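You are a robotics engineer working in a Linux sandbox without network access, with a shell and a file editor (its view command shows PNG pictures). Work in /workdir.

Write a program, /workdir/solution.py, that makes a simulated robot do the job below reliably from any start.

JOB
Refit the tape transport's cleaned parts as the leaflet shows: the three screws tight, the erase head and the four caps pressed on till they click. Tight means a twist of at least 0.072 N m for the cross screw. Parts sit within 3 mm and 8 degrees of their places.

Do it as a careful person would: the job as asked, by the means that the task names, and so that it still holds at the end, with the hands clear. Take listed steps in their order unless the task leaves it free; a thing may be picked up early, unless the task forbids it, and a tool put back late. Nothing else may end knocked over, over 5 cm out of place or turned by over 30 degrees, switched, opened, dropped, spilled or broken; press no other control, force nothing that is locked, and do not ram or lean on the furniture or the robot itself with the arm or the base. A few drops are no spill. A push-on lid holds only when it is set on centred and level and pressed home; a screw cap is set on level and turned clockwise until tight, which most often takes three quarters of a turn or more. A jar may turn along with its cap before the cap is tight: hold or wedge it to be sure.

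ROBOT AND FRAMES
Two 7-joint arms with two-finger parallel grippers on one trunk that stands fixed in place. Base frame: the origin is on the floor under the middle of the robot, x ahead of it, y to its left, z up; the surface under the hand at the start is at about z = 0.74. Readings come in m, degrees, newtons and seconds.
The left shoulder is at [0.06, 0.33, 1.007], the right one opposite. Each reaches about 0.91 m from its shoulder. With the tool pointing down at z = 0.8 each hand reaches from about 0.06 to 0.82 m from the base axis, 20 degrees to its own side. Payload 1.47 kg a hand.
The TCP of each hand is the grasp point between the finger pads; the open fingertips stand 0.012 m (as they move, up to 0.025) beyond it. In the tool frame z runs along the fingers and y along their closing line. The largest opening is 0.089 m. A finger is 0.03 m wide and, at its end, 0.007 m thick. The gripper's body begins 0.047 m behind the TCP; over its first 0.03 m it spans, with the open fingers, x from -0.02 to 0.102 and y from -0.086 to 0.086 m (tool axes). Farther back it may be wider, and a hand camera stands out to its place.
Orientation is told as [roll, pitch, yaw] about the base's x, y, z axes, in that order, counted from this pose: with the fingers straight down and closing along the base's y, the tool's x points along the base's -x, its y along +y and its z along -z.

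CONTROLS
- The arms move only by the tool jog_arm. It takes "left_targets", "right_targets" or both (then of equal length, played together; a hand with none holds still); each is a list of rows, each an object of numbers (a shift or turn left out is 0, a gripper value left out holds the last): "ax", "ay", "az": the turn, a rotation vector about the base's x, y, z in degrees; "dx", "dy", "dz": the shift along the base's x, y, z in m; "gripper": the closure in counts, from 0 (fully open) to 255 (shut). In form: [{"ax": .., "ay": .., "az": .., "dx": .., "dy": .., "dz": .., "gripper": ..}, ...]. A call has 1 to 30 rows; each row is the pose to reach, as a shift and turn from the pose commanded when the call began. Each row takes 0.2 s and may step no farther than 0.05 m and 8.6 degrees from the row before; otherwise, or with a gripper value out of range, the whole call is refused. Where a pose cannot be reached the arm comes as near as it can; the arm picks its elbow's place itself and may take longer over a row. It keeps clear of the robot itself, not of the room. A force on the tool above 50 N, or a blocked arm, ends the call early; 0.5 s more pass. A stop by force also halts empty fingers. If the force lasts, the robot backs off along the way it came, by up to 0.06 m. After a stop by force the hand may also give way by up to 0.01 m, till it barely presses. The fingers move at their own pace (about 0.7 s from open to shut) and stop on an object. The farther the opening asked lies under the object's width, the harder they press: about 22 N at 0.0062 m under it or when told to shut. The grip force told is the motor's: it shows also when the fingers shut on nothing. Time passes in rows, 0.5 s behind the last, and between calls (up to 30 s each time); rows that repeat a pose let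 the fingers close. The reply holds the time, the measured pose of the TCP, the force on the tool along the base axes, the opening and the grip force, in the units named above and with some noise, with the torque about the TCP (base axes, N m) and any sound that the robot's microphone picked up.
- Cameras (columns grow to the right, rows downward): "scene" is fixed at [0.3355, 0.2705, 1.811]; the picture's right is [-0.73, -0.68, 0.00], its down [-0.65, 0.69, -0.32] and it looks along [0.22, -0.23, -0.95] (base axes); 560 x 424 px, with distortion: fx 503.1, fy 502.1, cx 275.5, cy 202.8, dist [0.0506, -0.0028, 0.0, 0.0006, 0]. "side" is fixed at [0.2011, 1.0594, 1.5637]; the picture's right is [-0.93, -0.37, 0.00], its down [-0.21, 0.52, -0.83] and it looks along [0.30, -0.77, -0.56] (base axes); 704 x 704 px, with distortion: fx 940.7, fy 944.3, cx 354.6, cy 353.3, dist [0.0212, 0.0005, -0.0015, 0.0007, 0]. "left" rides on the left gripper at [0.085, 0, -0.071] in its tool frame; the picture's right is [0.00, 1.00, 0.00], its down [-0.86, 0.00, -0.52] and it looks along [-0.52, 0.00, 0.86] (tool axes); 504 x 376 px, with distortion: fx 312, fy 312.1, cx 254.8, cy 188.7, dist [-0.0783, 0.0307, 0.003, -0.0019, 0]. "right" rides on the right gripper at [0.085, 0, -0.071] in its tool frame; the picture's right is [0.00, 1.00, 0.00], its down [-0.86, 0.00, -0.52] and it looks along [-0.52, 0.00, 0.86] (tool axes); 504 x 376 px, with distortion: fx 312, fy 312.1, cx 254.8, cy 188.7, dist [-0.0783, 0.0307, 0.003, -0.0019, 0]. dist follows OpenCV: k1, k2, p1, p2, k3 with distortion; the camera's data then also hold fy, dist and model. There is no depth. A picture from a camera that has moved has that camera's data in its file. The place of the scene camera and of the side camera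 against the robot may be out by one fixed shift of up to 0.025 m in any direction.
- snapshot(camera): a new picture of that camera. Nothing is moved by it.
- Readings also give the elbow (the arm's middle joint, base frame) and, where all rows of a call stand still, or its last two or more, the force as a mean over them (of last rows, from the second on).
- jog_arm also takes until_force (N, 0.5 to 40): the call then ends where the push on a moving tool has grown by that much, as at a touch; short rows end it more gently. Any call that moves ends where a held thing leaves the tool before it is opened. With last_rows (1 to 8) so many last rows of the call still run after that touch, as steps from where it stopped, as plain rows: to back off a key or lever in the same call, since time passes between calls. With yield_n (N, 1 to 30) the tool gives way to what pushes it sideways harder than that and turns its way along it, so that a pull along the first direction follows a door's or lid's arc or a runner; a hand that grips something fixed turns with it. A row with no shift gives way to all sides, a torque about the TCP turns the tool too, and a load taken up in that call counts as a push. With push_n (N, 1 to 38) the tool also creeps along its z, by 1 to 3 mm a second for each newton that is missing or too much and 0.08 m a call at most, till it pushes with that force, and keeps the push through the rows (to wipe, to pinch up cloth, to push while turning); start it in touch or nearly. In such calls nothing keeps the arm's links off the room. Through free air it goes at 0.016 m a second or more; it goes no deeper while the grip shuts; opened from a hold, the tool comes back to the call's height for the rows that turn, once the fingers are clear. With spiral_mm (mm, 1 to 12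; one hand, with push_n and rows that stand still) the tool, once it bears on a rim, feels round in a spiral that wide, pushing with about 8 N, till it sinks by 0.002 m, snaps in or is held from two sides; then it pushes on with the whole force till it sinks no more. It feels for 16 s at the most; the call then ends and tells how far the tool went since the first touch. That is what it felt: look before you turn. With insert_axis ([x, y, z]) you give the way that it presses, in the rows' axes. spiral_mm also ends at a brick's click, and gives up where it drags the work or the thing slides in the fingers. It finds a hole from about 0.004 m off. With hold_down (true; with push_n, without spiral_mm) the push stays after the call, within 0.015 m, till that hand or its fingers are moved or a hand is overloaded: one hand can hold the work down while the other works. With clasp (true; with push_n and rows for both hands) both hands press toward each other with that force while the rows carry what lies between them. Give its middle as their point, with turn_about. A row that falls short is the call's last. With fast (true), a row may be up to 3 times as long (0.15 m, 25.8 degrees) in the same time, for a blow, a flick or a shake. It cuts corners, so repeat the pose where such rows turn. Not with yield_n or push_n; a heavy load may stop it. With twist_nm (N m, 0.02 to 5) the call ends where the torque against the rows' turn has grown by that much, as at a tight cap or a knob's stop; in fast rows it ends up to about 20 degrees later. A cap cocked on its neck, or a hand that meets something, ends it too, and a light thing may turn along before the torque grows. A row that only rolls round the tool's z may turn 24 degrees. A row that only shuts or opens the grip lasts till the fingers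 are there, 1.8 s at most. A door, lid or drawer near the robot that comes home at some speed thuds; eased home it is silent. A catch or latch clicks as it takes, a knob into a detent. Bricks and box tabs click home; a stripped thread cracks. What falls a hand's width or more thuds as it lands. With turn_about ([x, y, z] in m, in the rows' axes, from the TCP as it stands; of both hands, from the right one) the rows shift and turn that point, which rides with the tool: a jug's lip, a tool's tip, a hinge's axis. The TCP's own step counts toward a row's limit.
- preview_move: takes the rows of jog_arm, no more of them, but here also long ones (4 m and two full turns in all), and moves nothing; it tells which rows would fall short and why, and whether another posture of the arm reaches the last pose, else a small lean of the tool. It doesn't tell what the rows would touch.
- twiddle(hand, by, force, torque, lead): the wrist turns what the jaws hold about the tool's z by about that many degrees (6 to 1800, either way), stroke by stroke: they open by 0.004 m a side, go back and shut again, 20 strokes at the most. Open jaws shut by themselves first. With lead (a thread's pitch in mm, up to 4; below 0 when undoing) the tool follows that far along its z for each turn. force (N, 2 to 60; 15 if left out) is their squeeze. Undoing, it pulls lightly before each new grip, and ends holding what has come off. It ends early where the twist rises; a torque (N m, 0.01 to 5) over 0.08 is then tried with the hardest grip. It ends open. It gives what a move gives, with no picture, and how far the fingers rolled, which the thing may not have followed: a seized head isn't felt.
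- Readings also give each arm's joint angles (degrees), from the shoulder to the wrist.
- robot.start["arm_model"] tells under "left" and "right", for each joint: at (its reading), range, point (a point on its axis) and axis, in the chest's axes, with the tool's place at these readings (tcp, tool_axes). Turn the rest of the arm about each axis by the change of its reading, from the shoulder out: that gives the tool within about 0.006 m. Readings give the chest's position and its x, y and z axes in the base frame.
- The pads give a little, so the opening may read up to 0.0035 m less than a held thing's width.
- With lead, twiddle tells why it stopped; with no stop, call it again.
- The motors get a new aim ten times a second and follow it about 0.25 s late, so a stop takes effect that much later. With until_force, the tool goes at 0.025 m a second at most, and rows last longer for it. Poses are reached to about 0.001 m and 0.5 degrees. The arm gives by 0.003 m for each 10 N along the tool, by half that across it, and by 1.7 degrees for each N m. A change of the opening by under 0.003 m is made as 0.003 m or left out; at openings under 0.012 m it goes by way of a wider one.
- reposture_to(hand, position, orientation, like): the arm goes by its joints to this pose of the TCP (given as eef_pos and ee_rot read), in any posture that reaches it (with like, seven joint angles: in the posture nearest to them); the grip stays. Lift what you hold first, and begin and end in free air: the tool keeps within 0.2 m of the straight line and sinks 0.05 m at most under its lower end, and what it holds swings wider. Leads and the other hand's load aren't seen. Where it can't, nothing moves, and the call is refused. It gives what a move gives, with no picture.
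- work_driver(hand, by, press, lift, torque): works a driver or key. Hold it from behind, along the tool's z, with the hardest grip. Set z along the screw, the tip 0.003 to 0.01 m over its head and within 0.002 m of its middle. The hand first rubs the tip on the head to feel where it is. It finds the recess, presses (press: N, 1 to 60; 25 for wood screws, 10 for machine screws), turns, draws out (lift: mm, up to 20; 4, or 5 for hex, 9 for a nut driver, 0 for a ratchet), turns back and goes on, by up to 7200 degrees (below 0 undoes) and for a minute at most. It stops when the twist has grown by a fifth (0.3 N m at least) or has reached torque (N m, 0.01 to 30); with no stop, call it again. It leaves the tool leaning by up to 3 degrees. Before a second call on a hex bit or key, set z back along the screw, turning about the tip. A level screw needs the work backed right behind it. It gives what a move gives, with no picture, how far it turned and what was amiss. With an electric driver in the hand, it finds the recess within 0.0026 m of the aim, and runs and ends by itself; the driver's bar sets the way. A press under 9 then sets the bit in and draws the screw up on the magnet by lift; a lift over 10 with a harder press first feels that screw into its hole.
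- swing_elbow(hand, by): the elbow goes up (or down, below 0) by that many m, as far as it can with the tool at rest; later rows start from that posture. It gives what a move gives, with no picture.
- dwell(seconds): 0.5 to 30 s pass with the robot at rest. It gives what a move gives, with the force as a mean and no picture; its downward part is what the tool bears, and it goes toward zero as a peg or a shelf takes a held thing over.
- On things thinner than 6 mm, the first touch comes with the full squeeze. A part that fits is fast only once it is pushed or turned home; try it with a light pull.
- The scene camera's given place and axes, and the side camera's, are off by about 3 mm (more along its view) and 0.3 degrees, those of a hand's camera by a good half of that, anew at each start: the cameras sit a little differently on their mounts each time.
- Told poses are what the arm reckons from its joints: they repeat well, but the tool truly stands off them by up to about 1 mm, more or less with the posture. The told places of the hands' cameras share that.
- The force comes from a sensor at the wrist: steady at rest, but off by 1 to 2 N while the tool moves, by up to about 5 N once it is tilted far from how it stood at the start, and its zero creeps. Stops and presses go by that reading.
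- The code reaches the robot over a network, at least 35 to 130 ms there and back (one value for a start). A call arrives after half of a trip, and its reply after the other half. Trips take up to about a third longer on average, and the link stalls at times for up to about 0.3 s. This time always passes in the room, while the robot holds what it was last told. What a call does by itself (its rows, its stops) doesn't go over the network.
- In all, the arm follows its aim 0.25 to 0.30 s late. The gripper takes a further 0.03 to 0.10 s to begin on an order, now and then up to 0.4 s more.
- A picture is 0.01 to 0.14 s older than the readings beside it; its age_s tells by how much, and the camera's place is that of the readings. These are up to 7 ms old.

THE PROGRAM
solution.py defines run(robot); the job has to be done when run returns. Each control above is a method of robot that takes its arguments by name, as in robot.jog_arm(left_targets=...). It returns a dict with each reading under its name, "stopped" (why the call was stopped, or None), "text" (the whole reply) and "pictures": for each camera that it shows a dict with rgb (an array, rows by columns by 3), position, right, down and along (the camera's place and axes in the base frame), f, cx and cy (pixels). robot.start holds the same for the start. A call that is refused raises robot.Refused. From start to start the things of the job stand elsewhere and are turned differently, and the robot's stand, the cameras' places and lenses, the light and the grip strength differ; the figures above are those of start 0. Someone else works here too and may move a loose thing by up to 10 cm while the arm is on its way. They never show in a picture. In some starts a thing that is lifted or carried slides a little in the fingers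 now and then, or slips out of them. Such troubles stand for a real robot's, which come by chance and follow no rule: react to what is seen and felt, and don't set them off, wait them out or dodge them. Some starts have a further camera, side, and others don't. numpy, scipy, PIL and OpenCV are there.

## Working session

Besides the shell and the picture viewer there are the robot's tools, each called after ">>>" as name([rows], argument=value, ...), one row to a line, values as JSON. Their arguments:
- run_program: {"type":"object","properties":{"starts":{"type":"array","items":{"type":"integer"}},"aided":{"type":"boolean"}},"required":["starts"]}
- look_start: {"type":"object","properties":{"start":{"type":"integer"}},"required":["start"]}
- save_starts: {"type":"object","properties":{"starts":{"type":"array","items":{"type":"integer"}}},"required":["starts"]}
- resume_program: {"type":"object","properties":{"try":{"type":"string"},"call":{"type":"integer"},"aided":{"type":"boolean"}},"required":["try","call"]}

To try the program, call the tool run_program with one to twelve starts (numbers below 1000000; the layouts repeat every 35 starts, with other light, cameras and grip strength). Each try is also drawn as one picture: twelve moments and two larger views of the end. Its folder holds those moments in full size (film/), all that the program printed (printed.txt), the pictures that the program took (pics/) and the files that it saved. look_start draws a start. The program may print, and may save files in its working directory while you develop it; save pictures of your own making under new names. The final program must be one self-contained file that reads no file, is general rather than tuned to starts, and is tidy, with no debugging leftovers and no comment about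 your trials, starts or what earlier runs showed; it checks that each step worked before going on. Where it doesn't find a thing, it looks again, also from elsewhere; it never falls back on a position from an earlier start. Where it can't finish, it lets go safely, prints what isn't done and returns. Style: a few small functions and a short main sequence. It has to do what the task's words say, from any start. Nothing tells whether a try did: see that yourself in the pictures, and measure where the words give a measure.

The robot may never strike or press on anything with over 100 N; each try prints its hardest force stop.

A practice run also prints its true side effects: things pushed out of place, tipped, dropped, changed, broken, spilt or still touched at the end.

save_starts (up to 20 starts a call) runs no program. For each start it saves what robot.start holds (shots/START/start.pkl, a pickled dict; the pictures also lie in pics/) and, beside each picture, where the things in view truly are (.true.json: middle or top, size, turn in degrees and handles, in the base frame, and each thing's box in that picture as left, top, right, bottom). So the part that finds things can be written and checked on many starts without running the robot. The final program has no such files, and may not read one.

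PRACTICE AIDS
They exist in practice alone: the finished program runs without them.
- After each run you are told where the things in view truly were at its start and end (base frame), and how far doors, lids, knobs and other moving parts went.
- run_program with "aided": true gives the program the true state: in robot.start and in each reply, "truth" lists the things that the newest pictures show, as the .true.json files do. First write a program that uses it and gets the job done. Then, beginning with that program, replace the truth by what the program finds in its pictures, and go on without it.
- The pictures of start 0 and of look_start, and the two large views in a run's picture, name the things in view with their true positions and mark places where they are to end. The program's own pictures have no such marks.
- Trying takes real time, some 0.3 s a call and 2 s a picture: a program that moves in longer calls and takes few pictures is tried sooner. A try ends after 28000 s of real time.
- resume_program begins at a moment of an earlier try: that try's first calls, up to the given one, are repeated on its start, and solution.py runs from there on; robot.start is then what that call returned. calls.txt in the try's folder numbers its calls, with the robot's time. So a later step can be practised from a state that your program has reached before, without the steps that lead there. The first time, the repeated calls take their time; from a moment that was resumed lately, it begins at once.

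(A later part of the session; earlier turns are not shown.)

```bash
cd /workdir; wc -l src/*; ls; tail -5 /tmp/top.txt
```

```text
   77 src/00_head.py
  114 src/10_shapes.py
   72 src/15_models.py
  113 src/20_view.py
   46 src/22_colour.py
  112 src/25_kinds.py
  240 src/27_bench.py
  210 src/30_arm.py
  103 src/40_plan.py
  275 src/50_skills.py
  237 src/60_driver.py
   27 src/70_main.py
 1626 total
dev
ex1.py
ex10.py
ex11.py
ex12.py
ex2.py
ex3.py
ex4.py
ex5.py
ex6.py
ex7.py
ex8.py
ex9.py
exarm.py
exdrv.py
exlib.py
exscrew.py
exturn.py
exwork.py
fit
m1.py
mk.sh
mock
pics
runs
shots
solution.py
src
start0
tools
v
%Cpu(s):  0.0 us,  0.0 sy,  0.0 ni, 97.6 id,  2.4 wa,  0.0 hi,  0.0 si,  0.0 st 
    1 root      10 -10   65492  13448   9928 S   0.0   0.3   1:11.71 process_a+
    2 root      20   0       0      0      0 S   0.0   0.0   0:00.00 kthreadd
    3 root      20   0       0      0      0 S   0.0   0.0   0:00.00 pool_work+
    4 root       0 -20       0      0      0 I   0.0   0.0   0:00.00 kworker/R+
```

```bash
cd /workdir; cat src/00_head.py src/10_shapes.py src/15_models.py
```

```text
"""Refits the cleaned parts of a tape transport in the order of its leaflet."""
import collections
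import copy
import functools
import itertools

import cv2
import numpy as np
from scipy.spatial.transform import Rotation

MM = 0.001
X, Y, Z = np.eye(3)


class Trouble(Exception):
    """A step did not work out; the message says what was seen or felt."""


# ---------------------------------------------------------------- poses

def turn(axis, degrees):
    """The pose that only turns about an axis."""
    out = np.eye(4)
    out[:3, :3] = Rotation.from_rotvec(np.asarray(axis, float) * degrees, degrees=True).as_matrix()
    return out


def shift(vector):
    """The pose that only shifts."""
    out = np.eye(4)
    out[:3, 3] = vector
    return out


def at(x, y, z):
    """A shift given in mm."""
    return shift(np.array([x, y, z]) * MM)


def raised(pose, millimetres):
    return at(0, 0, millimetres) @ pose


def apply(pose, points):
    """Points carried by one pose or by each of many."""
    moved_points = np.atleast_2d(points) @ np.swapaxes(pose[..., :3, :3], -1, -2) + pose[..., None, :3, 3]
    return moved_points[..., 0, :] if np.ndim(points) == 1 else moved_points


def inverse(pose):
    return np.linalg.inv(pose)


def unit(vectors):
    return vectors / np.sqrt(dot(vectors, vectors) + 1e-24)[..., None]


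def difference(start, goal):
    """Shift and rotation vector (radians), both in base axes, that lead from one pose to another."""
    spin = Rotation.from_matrix(goal[:3, :3] @ start[:3, :3].T).as_rotvec()
    return np.r_[goal[:3, 3] - start[:3, 3], spin]


def moved(pose, step):
    """The pose after a step as difference() gives it."""
    out = shift(pose[:3, 3] + step[:3])
    out[:3, :3] = Rotation.from_rotvec(step[3:]).as_matrix() @ pose[:3, :3]
    return out


def dot(a, b):
    return np.einsum("...i,...i", a, b)


def angle(a, b):
    """Degrees between two directions."""
    return np.degrees(np.arccos(np.clip(dot(unit(a), unit(b)), -1, 1)))

# ---------------------------------------------------------------- shapes (sizes in mm)

WHITE, BLACK, STEEL, SILVER, BRASS, RED, BLUE, GREEN, ORANGE, PLATE, NAVY = range(1, 12)


def prism(outline, z0, z1, side=0, top=None, taper=1.0):
    """A convex solid over an anticlockwise outline: its faces as (corners, colour)."""
    outline = np.array(outline, float)
    middle = outline.mean(0)
    low = np.c_[outline, np.full(len(outline), z0)] * MM
    high = np.c_[middle + taper * (outline - middle), np.full(len(outline), z1)] * MM
    walls = [(np.array([low[i - 1], low[i], high[i], high[i - 1]]), side) for i in range(len(low))]
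    return [(low[::-1], top or side), (high, top or side)] + walls


def rod(x, y, radius, z0, z1, side=0, top=None, taper=1.0):
    around = np.linspace(0, 2 * np.pi, 36 if radius > 12 else 20, endpoint=False)
    radius = radius * (1 + around[1] ** 2 / 12)
    return prism(np.c_[x + radius * np.cos(around), y + radius * np.sin(around)], z0, z1, side, top, taper)


def block(x, y, width, depth, z0, z1, side=0, top=None, rounding=0):
    signs = np.array([[1, 1], [-1, 1], [-1, -1], [1, -1]])
    bends = np.radians(np.arange(4)[:, None] * 90 + (np.linspace(0, 90, 4) if rounding else [0]))
    corners = (signs * [width / 2 - rounding, depth / 2 - rounding])[:, None]
    outline = corners + rounding * np.stack([np.cos(bends), np.sin(bends)], -1)
    return prism(outline.reshape(-1, 2) + [x, y], z0, z1, side, top)


def lathe(colour, *profile):
    """Solids for a turned body through (z, radius) stations."""
    return [rod(0, 0, r0, z0, z1, colour, taper=r1 / r0) for (z0, r0), (z1, r1) in zip(profile, profile[1:])]


def placed(pose, solids):
    return [[(apply(pose, corners), colour) for corners, colour in solid] for solid in solids]


def face_points(corners, gap):
    """Points spread over a convex face, about a gap apart."""
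    middle = corners.mean(0)
    along = unit(corners[1] - corners[0])
    axes = np.array([along, np.cross(unit(np.cross(along, corners[2] - corners[1])), along)])
    flat = (corners - middle) @ axes.T
    low, size = flat.min(0), np.ptp(flat, axis=0)
    counts = np.maximum(1, np.round(size / gap)).astype(int)
    grid = low + (np.indices(counts).reshape(2, -1).T + 0.5) * size / counts
    sides, arms = np.roll(flat, -1, 0) - flat, grid[:, None] - flat
    inside = (sides[:, 0] * arms[..., 1] - sides[:, 1] * arms[..., 0] >= 0).all(1)
    return middle + grid[inside] @ axes, np.prod(size / counts)


class Shape:
    """A thing made of convex solids, with points on its edges and on its skin."""

    def __init__(self, solids, gap=1.5, smooth=False):
        self.solids = solids
        self.starts = np.cumsum([0] + [len(solid) for solid in solids[:-1]])
        faces = [face for solid in solids for face in solid]
        self.normals = unit(np.array([np.cross(c[1] - c[0], c[2] - c[1]) for c, _ in faces]))
        self.offsets = np.array([normal @ c[0] for normal, (c, _) in zip(self.normals, faces)])
        self.corners = np.vstack([c for c, _ in faces])
        self.middle = (self.corners.min(0) + self.corners.max(0)) / 2
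        self.radius = np.linalg.norm(self.corners - self.middle, axis=1).max()
        self.gap = gap * MM
        self.find_edges(self.gap, smooth)
        self.spread_skin(faces, np.clip(self.radius / 9, MM, 0.004 if smooth else 1))
        self.feet = np.vstack([self.edge_points, self.skin_points])
        self.feet = self.feet[::1 + len(self.feet) // 300]

    def spread_skin(self, faces, gap):
        rows = []
        for normal, (corners, colour) in zip(self.normals, faces):
            points, area = face_points(corners, gap) if colour else ([], 0)
            rows += [[*point, *normal, area / MM ** 2, colour] for point in points]
        rows = np.reshape(rows, (-1, 8))
        rows = rows[self.distance(rows[:, :3] + 2e-5 * rows[:, 3:6]) > 0]
        self.skin_points, self.skin_normals = rows[:, :3], rows[:, 3:6]
        self.skin_sizes, self.skin_colours = rows[:, 6], rows[:, 7].astype(int)

    def find_edges(self, gap, smooth):
        rows = []
        for start, solid in zip(self.starts, self.solids):
            count = len(solid) - 2
            for i, (wall, _) in enumerate(solid[2:]):
                for a, b, other in ((0, 1, 0), (2, 3, 1), (1, 2, 2 + (i + 1) % count))[2 * smooth:]:
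                    steps = int(round(np.linalg.norm(wall[b] - wall[a]) / gap)) or int(other < 2)
                    rows += [[*(wall[a] + (wall[b] - wall[a]) * (k + 0.5) / steps), *unit(wall[b] - wall[a]),
                              start + 2 + i, start + other] for k in range(steps)]
        rows = np.array(rows)
        self.edge_points, self.edge_ways, self.edge_faces = rows[:, :3], rows[:, 3:6], rows[:, 6:].astype(int)
        self.edge_sharp = np.prod(self.normals[self.edge_faces], axis=1).sum(1) < 0.85

    def distance(self, points):
        """How far points lie outside (at the least), or inside if below 0."""
        heights = points @ self.normals.T - self.offsets
        return np.maximum.reduceat(heights, self.starts, axis=1).min(1)

    def hides(self, eye, points):
        """Which points lie behind the shape, seen from the eye."""
        rays, room = np.float32(points - eye).T, np.float32(self.offsets - self.normals @ eye)
        hidden = np.zeros(len(points), bool)
        for first, last in zip(self.starts, [*self.starts[1:], len(room)]):
            share = np.float32(self.normals[first:last] / (room[first:last, None] + 1e-12)) @ rays
            front = room[first:last] < 0
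            hidden |= share[front].min(0, initial=1e6) * 0.998 > share[~front].max(0, initial=1)
        return hidden

    def edges_seen(self, eye):
        """Indices of the edge points that show from the eye: creases and outlines."""
        front = (self.normals @ eye > self.offsets)[self.edge_faces]
        shown = np.flatnonzero(np.where(self.edge_sharp, front.any(1), front[:, 0] != front[:, 1]))
        return shown[~self.hides(eye, self.edge_points[shown])]


def hole(x, y, radius, z):
    """The mouth of a hole in a level face."""
    return rod(x, y, radius, z - 0.05, z + 0.05)


def post(x, y, height, collar):
    return [rod(x, y, collar, -0.1, 0.55, BRASS), rod(x, y, 2.95, 0, height), rod(x, y, 2.95, height, height + 1.5, taper=0.5)]


def reel(colour):
    return Shape([rod(0, 0, 27, 0, 8.4, colour), rod(0, 0, 9.55, 1, 22, colour), hole(0, 0, 3.25, 22)])


def fingertip(opening):
    """How far the fingers' ends stand beyond the tool point."""
    return np.sqrt(0.055 ** 2 - (opening / 2 - 0.009) ** 2) - 0.030


@functools.lru_cache(None)
def fingers(opening):
    finger = [block(0, 19.8, 29.3, 38, 0, 1.94, rounding=3.6), block(0, 20, 31.8, 40, 1.94, 6.9, rounding=3.9),
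              block(0, 23.6, 15.6, 24, 5.9, 13.9)]
    root = shift([0, opening / 2, fingertip(opening)]) @ turn(X, -90)
    return Shape(placed(root, finger) + placed(turn(Z, 180) @ root, finger))


@functools.lru_cache(None)
def palm(opening):
    """The room that the finger links and the gripper's body take."""
    half, knuckle = opening / MM / 2, fingertip(opening) / MM - 36
    return Shape([block(0, 0, 38, 2 * half + 54, knuckle - 12, knuckle, top=BLACK),
                  block(0, 0, 42, 2 * half + 90, -47, knuckle - 12, BLACK),
                  block(0, 0, 42, half + 130, -77, -47, BLACK), block(0, 0, 76, half + 130, -150, -77, BLACK)], 12)


CAMERA = shift([0.085, 0, -0.071]) @ turn(Y, -31.1) @ turn(Z, 90)
WRIST = Shape([block(62, 0, 84, 56, -105, -47, top=BLACK), rod(0, 0, 52, -300, -150)], 16)
POSTS = {"supply": (-58, -47, 32.7, 8.23), "idler": (0, -47, 20.8, 8.23), "take-up": (58, -47, 32.7, 8.23),
         "left guide": (-72, 12, 25.2, 6.23), "middle guide": (28, 6, 25.2, 6.23), "right guide": (100, 62, 25.2, 6.23),
         "pinch": (99, 12, 28.6, 8.23)}
CHASSIS = Shape([block(0, 0, 238.8, 168.9, -3, 0, top=PLATE), block(0, 0, 60, 40, -31.6, -2),
                 *(solid for place in POSTS.values() for solid in post(*place)),
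                 rod(84.6, 16, 2.9, 0, 25), rod(-20, 42, 28.9, 0, 16, top=SILVER), rod(-20, 42, 4.9, 15, 32.3),
                 hole(-38, 42, 2.44, 16), hole(-2, 42, 2.44, 16), block(48, 58, 48, 18, 0, 6), rod(31, 58, 2.5, 5, 13),
                 hole(64, 58, 2.42, 6), block(-95, 56, 24, 18, 0, 10, BLACK), block(-95, 56, 14.5, 8.5, 9.95, 10.05),
                 *(hole(i * 110.1, j * 76.6, 2.8, 0) for i in (-1, 1) for j in (-1, 1))], 2)
DRUM = Shape([rod(0, 0, 29, 0, 12, top=SILVER), hole(0, 0, 5.4, 12), hole(-18, 0, 2.9, 12), hole(18, 0, 2.9, 12),
              block(0, 17, 16.3, 12.3, 11, 12.3, top=GREEN), block(0, -17, 16.3, 12.3, 11, 12.3, top=GREEN)])
AUDIO = Shape([block(0, 0, 46, 16, 0, 12, BRASS, rounding=3), block(-3, 0, 17, 15, 1, 32, BRASS),
               hole(-17, 0, 2.75, 12), hole(16, 0, 2.75, 12)], 1)
ERASE = Shape([block(0, 0, 14, 8, 1, 11, STEEL), block(0, 0, 17.6, 13.6, 10, 32, ORANGE, rounding=1.5)], 1)
GUIDE = Shape([rod(0, 0, 8, 0, 2.1, WHITE), rod(0, 0, 6.8, 1, 21, WHITE), rod(0, 0, 8, 19.9, 22, WHITE),
               hole(0, 0, 3.26, 22), hole(0, 0, 3.26, 0)], 1)
WASHER = Shape([rod(0, 0, 11, 0, 2, RED), hole(0, 0, 3.55, 2)], 1)
IDLER = Shape([rod(0, 0, 16, 1, 11, BLACK), rod(0, 0, 12, 0, 12, BRASS), hole(0, 0, 3.22, 12)])
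PINCH = Shape([rod(0, 0, 10.45, 1, 19, BLACK), rod(0, 0, 5.3, 0, 20, BRASS), hole(0, 0, 3.2, 20), hole(0, 0, 3.2, 0)], 1)
CAP = Shape([rod(0, 0, 6.85, 0, 11, BLUE), rod(0, 0, 3, -0.05, 0.05, NAVY)], 1)
SCREW = Shape([rod(0, 0, 2.1, 0, 17, STEEL), rod(0, 0, 4.2, 16, 19.3, STEEL)], 0.7)
BLADE = Shape([rod(0, 0, 3, 4, 99.5, STEEL)], 2)
HANDLE = Shape(lathe(RED, (100, 6), (101.5, 9.8), (105, 13), (111, 13.3), (122, 12))
               + lathe(BLACK, (122, 12), (135, 14.1), (148, 16), (182, 16.3))
               + lathe(RED, (182, 16.3), (194, 16.4), (199, 14.2), (202.5, 8.5), (204, 2)), smooth=True)
DRIVER = Shape(lathe(STEEL, (0, 0.6), (4.5, 3), (100, 3)) + HANDLE.solids, smooth=True)
MAT = Shape([block(0, 0, 279.4, 859.6, -8, 0)], 8)
HOLDERS = Shape([block(84.5, -370, 16, 100, 0, 9), block(84.5, -270, 18, 24, 0, 10),
                 *(block(x, -280, 4, 200, 0, 3.8) for x in (-114.5, -66.5)),
                 *(block(-11, y, 30, 9, 0, 7) for y in (190, 250)), *(rod(-99, y, 2.5, 0, 7) for y in (180, 240, 300))], 2)

SURROUNDINGS = Shape(placed(turn(X, 90), [prism([(156, -8), (330, -8), (330, 298)], -465, -24)])
                     + [block(0, -700, 1200, 200, -8, 1200), block(520, 0, 200, 2000, -8, 1200), block(0, 730, 1200, 200, -8, 200)], 99)
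```

```bash
cd /workdir; cat src/25_kinds.py src/30_arm.py
```

```text
# ---------------------------------------------------------------- the parts and how they can be held

UPRIGHT, UPSIDE_DOWN, ON_SIDE, ON_FACE = np.eye(4), turn(X, 180), turn(Y, 90), turn(X, 90)
PAD_SPOTS = [(0, 11), (0, 7), (0, 4), (0, 2)] + [(side * x, depth) for side in (-1, 1) for x, depth in ((7, 5), (12, 3.9))]


class Kind:
    """A sort of part: the ways it may lie or lean, the turns that leave it the same, and its holds.

    A hold is the pose of the spot between the pads, with y along their closing line, and the width there in mm."""

    def __init__(self, name, shape, count, holds, rests=(UPRIGHT,), leans=(), fold=24, reversible=False):
        self.name, self.shape, self.count, self.holds = name, shape, count, holds
        self.rests, self.leans, self.fold = list(rests), list(leans), fold
        flips = [UPRIGHT, shift(shape.middle) @ turn(Y, 180) @ shift(-shape.middle)][:1 + reversible]
        self.turns = np.array([turn(Z, 360 * i / fold) @ flip for i in range(fold) for flip in flips])

    def yaws(self, rest, step):
        """The different directions in which it can lie in a given way."""
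        return [0] if self.fold > 2 and abs(rest[2, 2]) > 0.9 else range(0, 360, step)

    def levelled(self, pose):
        """The same pose of a round part, with its y axis level."""
        return pose @ turn(Z, np.degrees(np.arctan2(pose[2, 1], pose[2, 0]))) if self.fold > 2 else pose

    def grips(self):
        """Poses of the part in the tool's frame, with the width and a cost for each."""
        rows = []
        for rank, (hold, width) in enumerate(self.holds):
            jaws, body = fingers(width * MM + 0.002), palm(width * MM)
            pitches = [0] if abs(hold[2, 1]) > 0.9 else np.arange(0, 360, 7.5)
            for pitch, (x, depth) in itertools.product(pitches, PAD_SPOTS):
                grip = at(x, 0, fingertip(width * MM) / MM - depth) @ turn(Y, pitch) @ inverse(hold)
                points = apply(grip, self.shape.edge_points[::3])
                if jaws.distance(points).min() > 0.3 * MM and body.distance(points).min() > 0:
                    end_on = dot(unit(grip[:3, 3] - CAMERA[:3, 3]), grip[:3, 2]) ** 8
                    rows.append((grip, width * MM, abs(x) / 20 + 3 / depth + 2 * end_on + rank / 2 / len(self.holds)))
        return [np.array(column) for column in zip(*rows)]


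def endwise(length):
    return at(0, 0, length / 2) @ ON_FACE, length


def crosswise(spot, *widths):
    """Holds across a block, each way round."""
    return [(spot @ turn(Z, 90 * i), widths[i % 2]) for i in range(4)]


TRANSPORT = Kind("chassis", CHASSIS, 1, [], fold=1)
SCREWDRIVER = Kind("screwdriver", DRIVER, 1, [], [turn(Y, 86.9)], fold=1)
HEAD_DRUM = Kind("head drum", DRUM, 1, [(at(0, 0, 6) @ turn(Z, yaw), 57.5) for yaw in range(0, 180, 15)], fold=2)
TAKE_UP_REEL = Kind("take-up reel", reel(WHITE), 1, [(at(0, 0, 17), 19.1)])
SUPPLY_REEL = Kind("supply reel", reel(BLACK), 1, [(at(0, 0, 17), 19.1)])
AUDIO_HEAD = Kind("audio head", AUDIO, 1, crosswise(at(-3, 0, 25), 15.5, 17), [UPRIGHT, ON_FACE, inverse(ON_FACE)], fold=1)
IDLER_WHEEL = Kind("idler wheel", IDLER, 1, [(at(0, 0, 7), 32)], reversible=True)
THRUST_WASHER = Kind("thrust washer", WASHER, 2, [(at(0, 0, 1), 22), (at(0, 0, 2.4), 22)])
ERASE_HEAD = Kind("erase head", ERASE, 1, crosswise(at(0, 0, 23), 13.6, 17.6)[:2],
                  [ON_FACE, ON_SIDE, UPSIDE_DOWN, UPRIGHT], fold=2)
RETAINING_CAP = Kind("retaining cap", CAP, 4, [(at(0, 0, 7), 13.7), (at(0, 0, 5), 13.7), endwise(11)],
                     [UPRIGHT, UPSIDE_DOWN, ON_SIDE])
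PINCH_ROLLER = Kind("pinch roller", PINCH, 1, [(at(0, 0, 13), 20.9), endwise(20)], [UPRIGHT, ON_SIDE], reversible=True)
GUIDE_ROLLER = Kind("guide roller", GUIDE, 3, [(at(0, 0, 12), 16), (at(0, 0, 19), 16), endwise(22)],
                    [UPRIGHT, ON_SIDE], reversible=True)
CROSS_SCREW = Kind("screw", SCREW, 3, [(at(0, 0, 17.7), 8.4), (at(0, 0, 4), 4.2), endwise(19.3)],
                   [turn(Y, 82.5)], [turn(Y, 130)])
LOOSE_KINDS = [SCREWDRIVER, HEAD_DRUM, TAKE_UP_REEL, SUPPLY_REEL, AUDIO_HEAD, IDLER_WHEEL, THRUST_WASHER, ERASE_HEAD,
               RETAINING_CAP, PINCH_ROLLER, GUIDE_ROLLER, CROSS_SCREW]


class Thing:
    """One part and where it was last seen."""

    def __init__(self, kind, pose, merit=0.0):
        self.kind, self.shape, self.pose, self.merit = kind, kind.shape, pose, merit

    @property
    def middle(self):
        return apply(self.pose, self.shape.middle)


class Seat:
    """A part's place on the chassis.

    It first meets its post or hole `entry` mm higher, is felt in with `force` N and let go `drop` mm early;
    `base` is the seat of the part through which it goes."""

    def __init__(self, name, kind, pose, entry, force=7, drop=0, clicks=False, base=None):
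        self.name, self.kind, self.pose, self.entry = name, kind, pose, entry
        self.force, self.drop, self.clicks, self.base = force, drop, clicks, base


def on_post(name, kind, post_name, height, **options):
    x, y, top, _ = POSTS[post_name]
    return Seat(name, kind, at(x, y, height), top + 1.5 - height, **options)


DRUM_SEAT = Seat("head drum", HEAD_DRUM, at(-20, 42, 16), 16.3)
AUDIO_SEAT = Seat("audio head", AUDIO_HEAD, at(48, 58, 6), 7)
SCREW_SEATS = [Seat(name, CROSS_SCREW, at(*place), 12, force=2.5, drop=3.5, base=base) for name, place, base in (
    ("audio head's screw", (64, 58, 5.9), AUDIO_SEAT), ("left drum screw", (-38, 42, 15.9), DRUM_SEAT),
    ("right drum screw", (-2, 42, 15.9), DRUM_SEAT))]
LATER_SEATS = [Seat("erase head", ERASE_HEAD, at(-95, 56, 0), 10, clicks=True),
               *(on_post(name, GUIDE_ROLLER, name, 0.55) for name in POSTS if "guide" in name),
               *(on_post(f"{name} washer", THRUST_WASHER, name, 0.55, force=4, drop=2.5) for name in ("supply", "take-up")),
               on_post("supply reel", SUPPLY_REEL, "supply", 2.55), on_post("take-up reel", TAKE_UP_REEL, "take-up", 2.55),
               on_post("pinch roller", PINCH_ROLLER, "pinch", 0.55), on_post("idler wheel", IDLER_WHEEL, "idler", 0.55),
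               *(on_post(f"{name} cap", RETAINING_CAP, name, POSTS[name][2] - 7.5, clicks=True)
                 for name in ("supply", "idler", "take-up", "pinch"))]


# ---------------------------------------------------------------- arms

DOWN = turn(Y, 180)
FULL = 0.0888


def facing(yaw, tilt=0):
    """The tool pointing down with its camera toward a compass direction; a tilt turns the camera's side up."""
    return turn(Z, yaw + 180) @ turn(Y, tilt) @ DOWN


def swing(a, b, axis):
    """Degrees from one direction to another about an axis."""
    return np.degrees(np.arctan2(dot(np.cross(a, b), axis), dot(a, b)))


def apart(a, b):
    """How far two poses differ: the shift, with the turn counted at 0.1 m from its axis."""
    return np.linalg.norm(difference(a, b) * [1, 1, 1, 0.1, 0.1, 0.1])


def between(start, goal, step=0.045):
    """Evenly spaced poses after the start, up to the goal."""
    way = difference(start, goal)
    count = int(np.ceil(max(np.linalg.norm(way[:3]) / step, np.degrees(np.linalg.norm(way[3:])) / 8, 1)))
    return [moved(start, way * (i + 1) / count) for i in range(count)]


def at_least(poses, height):
    """Poses lifted to a height, where they lie lower."""
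    poses = poses.copy()
    poses[..., 2, 3] = np.maximum(poses[..., 2, 3], height)
    return poses


def row_of(numbers):
    return dict(zip(("dx", "dy", "dz", "ax", "ay", "az"), map(float, [*numbers[:3], *np.degrees(numbers[3:])])))


def body_points(opening):
    """Points all over the gripper's body, its camera and the wrist."""
    return np.vstack([points for shape in (palm(opening), WRIST) for points in (shape.edge_points, shape.skin_points)])


class Arm:
    """One arm with its hand and camera. What it holds is a Thing with a pose in the tool's frame."""

    def __init__(self, robot, side):
        self.robot, self.side, self.reply = robot, side, robot.start
        self.sign = 1 if side == "left" else -1
        shoulder = robot.start["arm_model"][side]["point"][0]
        self.shoulder = robot.start["chest position"] + np.dot(shoulder, robot.start["chest axes"])
        self.parking = at(550, 450 * self.sign, 1030) @ facing(0)
        self.aim, self.mount, self.clicks = self.pose, CAMERA, 0
        self.bench = self.other = self.held = None

    def read(self, name):
        return np.array(self.reply[f"{self.side}_{name}"])

    @property
    def pose(self):
        roll, pitch, yaw = self.read("ee_rot")
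        return shift(self.read("eef_pos")) @ turn(Z, yaw) @ turn(Y, pitch) @ turn(X, roll) @ DOWN

    @property
    def width(self):
        return round(float(self.read("width")), 4)

    def bearing(self, point):
        return swing(X, (point - self.shoulder) * [1, 1, 0], Z)

    def joints(self, poses):
        """Joint angles that give tool poses with the elbow straight up, and how far the arm is stretched."""
        upper, lower, z = 0.2977, 0.3512, poses[..., :3, 2]
        hub = poses[..., :3, 3] - 0.2468 * z - self.shoulder
        forearm = unit(hub * [1, 1, 0])
        for _ in range(8):
            lever = unit(forearm - z * dot(forearm, z)[..., None])
            wrist = hub - 0.076 * lever
            out, span = unit(wrist * [1, 1, 0]), np.linalg.norm(wrist, axis=-1)
            slope, excess = np.arccos(wrist[..., 2] / span), (upper ** 2 - lower ** 2) / span
            lift = slope - np.arccos(np.clip((span + excess) / (2 * upper), -1, 1)) - 0.1773
            dip = slope + np.arccos(np.clip((span - excess) / (2 * lower), -1, 1)) + 0.2225
            forearm = out * np.sin(dip)[..., None] + Z * np.cos(dip)[..., None]
        angles = [swing(X, out, Z), np.degrees(lift), 0 * lift, np.degrees(dip - lift),
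                  swing(np.cross(Z, out), np.cross(lever, z), forearm), angle(forearm, z), swing(lever, poses[..., :3, 0], z)]
        return np.stack(angles, -1) * np.where(np.arange(7) % 2, 1, -self.sign), span

    def effort(self, poses, margin=0):
        """A cost for each tool pose; endless at full stretch, by the other arm, or with a straight or wound-up wrist."""
        angles, span = self.joints(poses)
        _, _, _, _, twist, bend, roll = np.moveaxis(abs(angles), -1, 0)
        side = np.minimum(self.sign * poses[..., 1, 3], self.sign * (poses[..., 1, 3] - 0.25 * poses[..., 1, 2]))
        possible = ((span < 0.645 - 0.005 * margin) & (span > 0.25) & (twist < 140 - 30 * margin) & (bend > 12 + 6 * margin)
                    & (roll < 170 - 10 * margin) & (side > 0.02 * margin - 0.25))
        return np.where(possible, (span / 0.645) ** 20 + (twist / 90) ** 2 + (20 / (bend + 1)) ** 2 + (roll / 150) ** 2, np.inf)

    def call(self, control, **arguments):
        self.reply = getattr(self.robot, control)(**arguments)
        self.clicks += "click" in self.reply["text"]
        return self.reply["stopped"]

    def jog(self, poses, opening=None, **options):
        """Moves through poses; gives why it stopped early, if it did."""
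        grip = {} if opening is None else {"gripper": int(round(np.clip(255 * (1 - opening / FULL), 0, 255)))}
        for batch in (poses[first:first + 30] for first in range(0, len(poses), 30)):
            rows = [row_of(difference(self.aim, pose)) | grip for pose in batch]
            stopped = self.call("jog_arm", **{f"{self.side}_targets": rows}, **options)
            if not options and not stopped and apart(self.pose, batch[-1]) > 0.012:
                stopped = "it fell short"
            if stopped:
                way = unit(difference(self.aim, batch[-1])[:3])
                self.aim = shift(way * (way @ difference(self.aim, self.pose)[:3])) @ self.aim if options else self.pose
                return stopped
            self.aim = batch[-1]
        return None

    def move(self, poses, opening=None):
        if stopped := self.jog(poses, opening):
            raise Trouble(f"the {self.side} arm stopped: {stopped}")

    def go(self, goal, opening=None, step=0.02):
        """Goes straight through free air and comes to rest at the goal."""
        self.move(between(self.aim, goal, step) + [goal] * 2, opening)
        for waited in (False, True, True):
            if apart(self.pose, goal) > 0.002:
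                self.aim = self.pose if waited else self.aim
                self.move(between(self.aim, goal) + [goal] * 2)

    def touch(self, goal, force, step=0.001):
        """Goes straight toward the goal till it meets that force; tells whether it did."""
        return bool(self.jog(between(self.aim, goal, step) + [goal], until_force=force))

    def grip(self, opening):
        self.move([self.aim] * 2, opening)

    def align(self, goal, point=np.zeros(3), tolerance=0.0004):
        """Comes down to a pose again and again, as each arrival errs anew, till a point on the tool is over its place."""
        errors = []
        for _ in range(7):
            self.move(between(self.aim, raised(goal, 3), 0.01) + [goal] * 2)
            errors.append((apply(self.pose, point) - apply(goal, point)) * [1, 1, 0])
            if np.linalg.norm(errors[-1]) < tolerance:
                return
            if len(errors) % 2 == 0:
                self.aim = shift(0.6 * np.mean(errors[-2:], axis=0)) @ self.aim

    def sweep(self, start, goal, winding):
        """Poses from one to another that tilt and roll the tool evenly, with so many extra turns."""
        ends = []
        for pose in (start, goal):
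            tilt, bearing = Rotation.align_vectors([pose[:3, 2]], [-Z])[0], self.bearing(pose[:3, 3])
            roll = (swing(X, tilt.inv().apply(pose[:3, 0]), Z) - bearing + 180) % 360 - 180
            ends.append(np.r_[pose[:3, 3], tilt.as_rotvec(degrees=True), bearing + roll + 360 * winding * len(ends)])
        way = ends[1] - ends[0]
        count = int(np.ceil(max(np.linalg.norm(way[:3]) / 0.045, (np.linalg.norm(way[3:6]) + abs(way[6])) / 8, 1)))
        return [shift(step[:3]) @ turn(step[3:6], 1) @ facing(step[6]) for step in np.linspace(*ends, count + 1)[1:]]

    def route(self, goal, opening):
        """Poses that lead up, across and down to a goal, clear of all that stands on the table."""
        ground, points = self.bench.relief().widened(10), [fingers(opening).feet, body_points(opening)]
        points = np.vstack(points + ([apply(self.held.pose, self.held.shape.feet)] if self.held else []))
        for detour, level, winding in itertools.product((0, 1), np.arange(0.8, 1.1, 0.025), (0, 1, -1)):
            start, end = at_least(self.aim, level), at_least(goal, level)
            middle = shift([0.52, (start[1, 3] + end[1, 3]) / 2, max(level, 0.9)]) @ facing(0)
            across = self.sweep(start, middle, 0) + self.sweep(middle, end, winding) if detour else self.sweep(start, end, winding)
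            poses = np.array([start] + across)
            smooth = abs(np.diff(self.joints(poses)[0], axis=0)).max() < 30 and np.isfinite(self.effort(poses[1:])).all()
            if smooth and ground.clearance(apply(poses, points)).min() > 0.012:
                up = between(self.aim, start, 0.03) + [start] if start[2, 3] > self.aim[2, 3] else []
                return up + across + [end] * bool(end[2, 3] > goal[2, 3])
        raise Trouble(f"the {self.side} arm has no free way")

    def travel(self, goal, opening=None):
        """Goes to a pose anywhere over the table, once the other arm is out of the way."""
        if not self.other.held and goal is not self.parking:
            self.other.park()
        self.move(self.route(goal, max(self.width, opening or 0)), opening)
        self.go(goal, step=0.03)

    def park(self):
        if apart(self.aim, self.parking) > 0.02:
            self.travel(self.parking)
            if abs(self.read("joint angles")[2]) > 30:
                self.reposture(self.parking)

    def reposture(self, goal):
        """Goes to a pose by the joints, ending with the elbow straight up."""
        orientation = Rotation.from_matrix((goal @ DOWN)[:3, :3]).as_euler("xyz", degrees=True)
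        stopped = self.call("reposture_to", hand=self.side, position=goal[:3, 3].tolist(),
                            orientation=orientation.tolist(), like=self.joints(goal)[0].tolist())
        self.aim = self.pose if stopped else goal

    def look(self):
        """A view through the hand's camera; the arm is to be at rest."""
        picture = self.robot.snapshot(camera=self.side)["pictures"][self.side]
        return View(picture, self.pose @ self.mount, [(fingers(self.width), self.pose), (palm(FULL), self.pose)])

    def calibrate(self):
        """Measures how the camera sits on the hand, by the open fingers in its picture; gives that view."""
        view = self.look()
        view.screens, screens = [], view.screens
        hand, agreement = fit(fingers(self.width), self.pose, [view], leeway(2, 0.2), (6, 4, 3, 2, 1.5, 1, 1))
        if agreement.mean() < 0.2:
            raise Trouble(f"the {self.side} camera does not show the fingers")
        self.mount = inverse(hand) @ view.pose
        view.pose, view.screens = self.pose @ self.mount, screens
        return view
```

```bash
cd /workdir; cat src/40_plan.py
```

```text
# ---------------------------------------------------------------- choosing how to hold and carry

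OPEN_BY, RELEASE_BY = 0.009, 0.005


class Room:
    """Tells how well a hand fits in among the things on the table."""

    def __init__(self, bench, but=None):
        self.arms, self.relief = bench.arms, bench.relief(but)
        self.snug, self.ample, self.wide = (self.relief.widened(radius) for radius in (1, 3, 9))

    def crowding(self, tools, openings):
        """A cost for how near the hand comes to things; endless where it would touch them."""
        jaws = np.vstack([fingers(opening).edge_points for opening in openings])
        jaws = apply(np.float32(tools), np.float32(jaws[jaws[:, 2] > jaws[:, 2].max() - 0.03][::3]))
        cost = np.where(self.snug.clearance(jaws) < -0.0005, np.inf, np.clip(0.5 - self.ample.clearance(jaws) / 0.002, 0, 2))
        left = np.isfinite(cost)
        body = apply(np.float32(tools[left]), np.float32(body_points(max(openings))))
        cost[left] += np.where(self.ample.clearance(body) < 0.001, np.inf, 3 * (self.wide.clearance(body) < 0.003))
        return cost

    def strain(self, tools, *openings):
        """For each arm, a cost for each tool pose with the fingers at these openings; endless where it cannot be taken."""
        size, tools = tools.shape[:-2], tools.reshape(-1, 4, 4)
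        tilt, skew = angle(tools[:, :3, 2], -Z), abs(angle(tools[:, :3, 1], Z) - 90)
        cost, left = np.full((2, len(tools)), np.inf), (tilt < 68) & (skew < 25)
        for row, arm in zip(cost, self.arms):
            row[left] = (arm.effort(tools[left], 1) + arm.effort(at_least(tools[left], 0.865), 1)) / 2
        left = np.flatnonzero(np.isfinite(cost).any(0))
        for batch in np.array_split(left, 1 + len(left) // 500):
            cost[:, batch] += (tilt[batch] / 45) ** 2 + (skew[batch] / 10) ** 2 + self.crowding(tools[batch], openings)
        return cost.reshape(2, *size)

    def holding(self, kind, pose, spare):
        """The cost of holding a part at a pose and opening the fingers by so much: by arm, turn and grip."""
        grips, widths, _ = kind.grips
        tools = (pose @ kind.turns)[:, None] @ inverse(grips)
        cost = np.empty((2, *tools.shape[:2]))
        for width in np.unique(widths):
            cost[..., widths == width] = self.strain(tools[:, widths == width], width, width + spare)
        return cost

    def resting_places(self, kind, near, rests=(), taken=()):
        """Poses in which a part can be laid down on free ground: near a point, and where both arms reach."""
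        grid, ground = ground_grid(0.01, 0.0).reshape(-1, 3), self.relief.plus(taken)
        level = ground.widened(40).under(grid) - ground.widened(-25).under(grid) < 0.001
        grid = grid[level & (ground.under(grid) < MAT_TOP + MM) & (grid[:, 0] > 0.4) & (grid[:, 0] < 0.72)]
        anchors = near[:2], (0.5, 0), (0.55, 0.2), (0.55, -0.2)
        spots = np.unique([grid[np.linalg.norm(grid[:, :2] - anchor, axis=1).argmin(), :2] for anchor in anchors], axis=0)
        return [laid(kind.shape, rest, np.array([[*spot, yaw, 0, 0]]), ground)[0]
                for spot in spots for rest in rests or kind.rests for yaw in kind.yaws(rest, 60)]


def cheapest(cost, what):
    if not np.isfinite(cost.min()):
        raise Trouble(f"no hand can get at the {what}")
    return np.unravel_index(cost.argmin(), cost.shape)


Move = collections.namedtuple("Move", "arm tool held width opening stop turn")


def plan(bench, part, goals, whim):
    """The next move of a part toward a goal (a seat, or a pose on the table), by way of other stops if one grip won't do."""
    kind, room = part.kind, Room(bench, part)
    grips, widths, own = kind.grips
    own = own + whim * bench.chance.random(len(own))

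    def holding(stop):
        if isinstance(stop, Seat):
            return room.holding(kind, raised(bench.home(stop), stop.drop), RELEASE_BY) + (stop not in goals[:1])
        return room.holding(kind, stop, OPEN_BY)

    spares = OPEN_BY, OPEN_BY / 2
    starts = np.array([room.holding(kind, part.pose, spare) + 2 * i for i, spare in enumerate(spares)])
    start, stops, ends = starts.min((0, 2)), list(goals), [holding(goal) for goal in goals]
    if (start + np.min(ends, (0, 2)) + own).min() > 10:
        stops += room.resting_places(kind, part.middle)
        stops += [seat for seat in SCREW_SEATS[1:] if kind is CROSS_SCREW and seat not in bench.fitted]
        ends += [holding(stop) for stop in stops[len(goals):]]
    least = np.min(ends, 2)
    legs = np.array([(one + least + own).min((1, 2)) + 3 for one in least])
    to_go = np.where(np.arange(len(stops)) < len(goals), 0, np.inf)
    for _ in range(2):
        to_go = np.minimum(to_go, (legs + to_go).min(1))
    stop, side, grip = cheapest(start + least + own + to_go[:, None, None], kind.name)
    spare, first_turn = cheapest(starts[:, side, :, grip], kind.name)
    return Move(bench.arms[side], part.pose @ kind.turns[first_turn] @ inverse(grips[grip]), Thing(kind, grips[grip]),
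                widths[grip], widths[grip] + spares[spare], stops[stop], kind.turns[ends[stop][side, :, grip].argmin()])


def nose_down(point, opening):
    """Tool poses, upright and tilted, that have the fingers' lowest point at a given one."""
    return np.array([shift(point) @ at(0, 0, 3.9) @ facing(yaw, tilt) @ at(12 * np.sign(tilt), 0, 3.9 - fingertip(opening) / MM)
                     for tilt in (0, 15, 30, 45) for yaw in range(0, 360, 15)])


def change_of_hands(bench):
    """A cost for bringing in an arm that is parked."""
    return np.array([[float(apart(arm.aim, arm.parking) < 0.02)] for arm in bench.arms])
```

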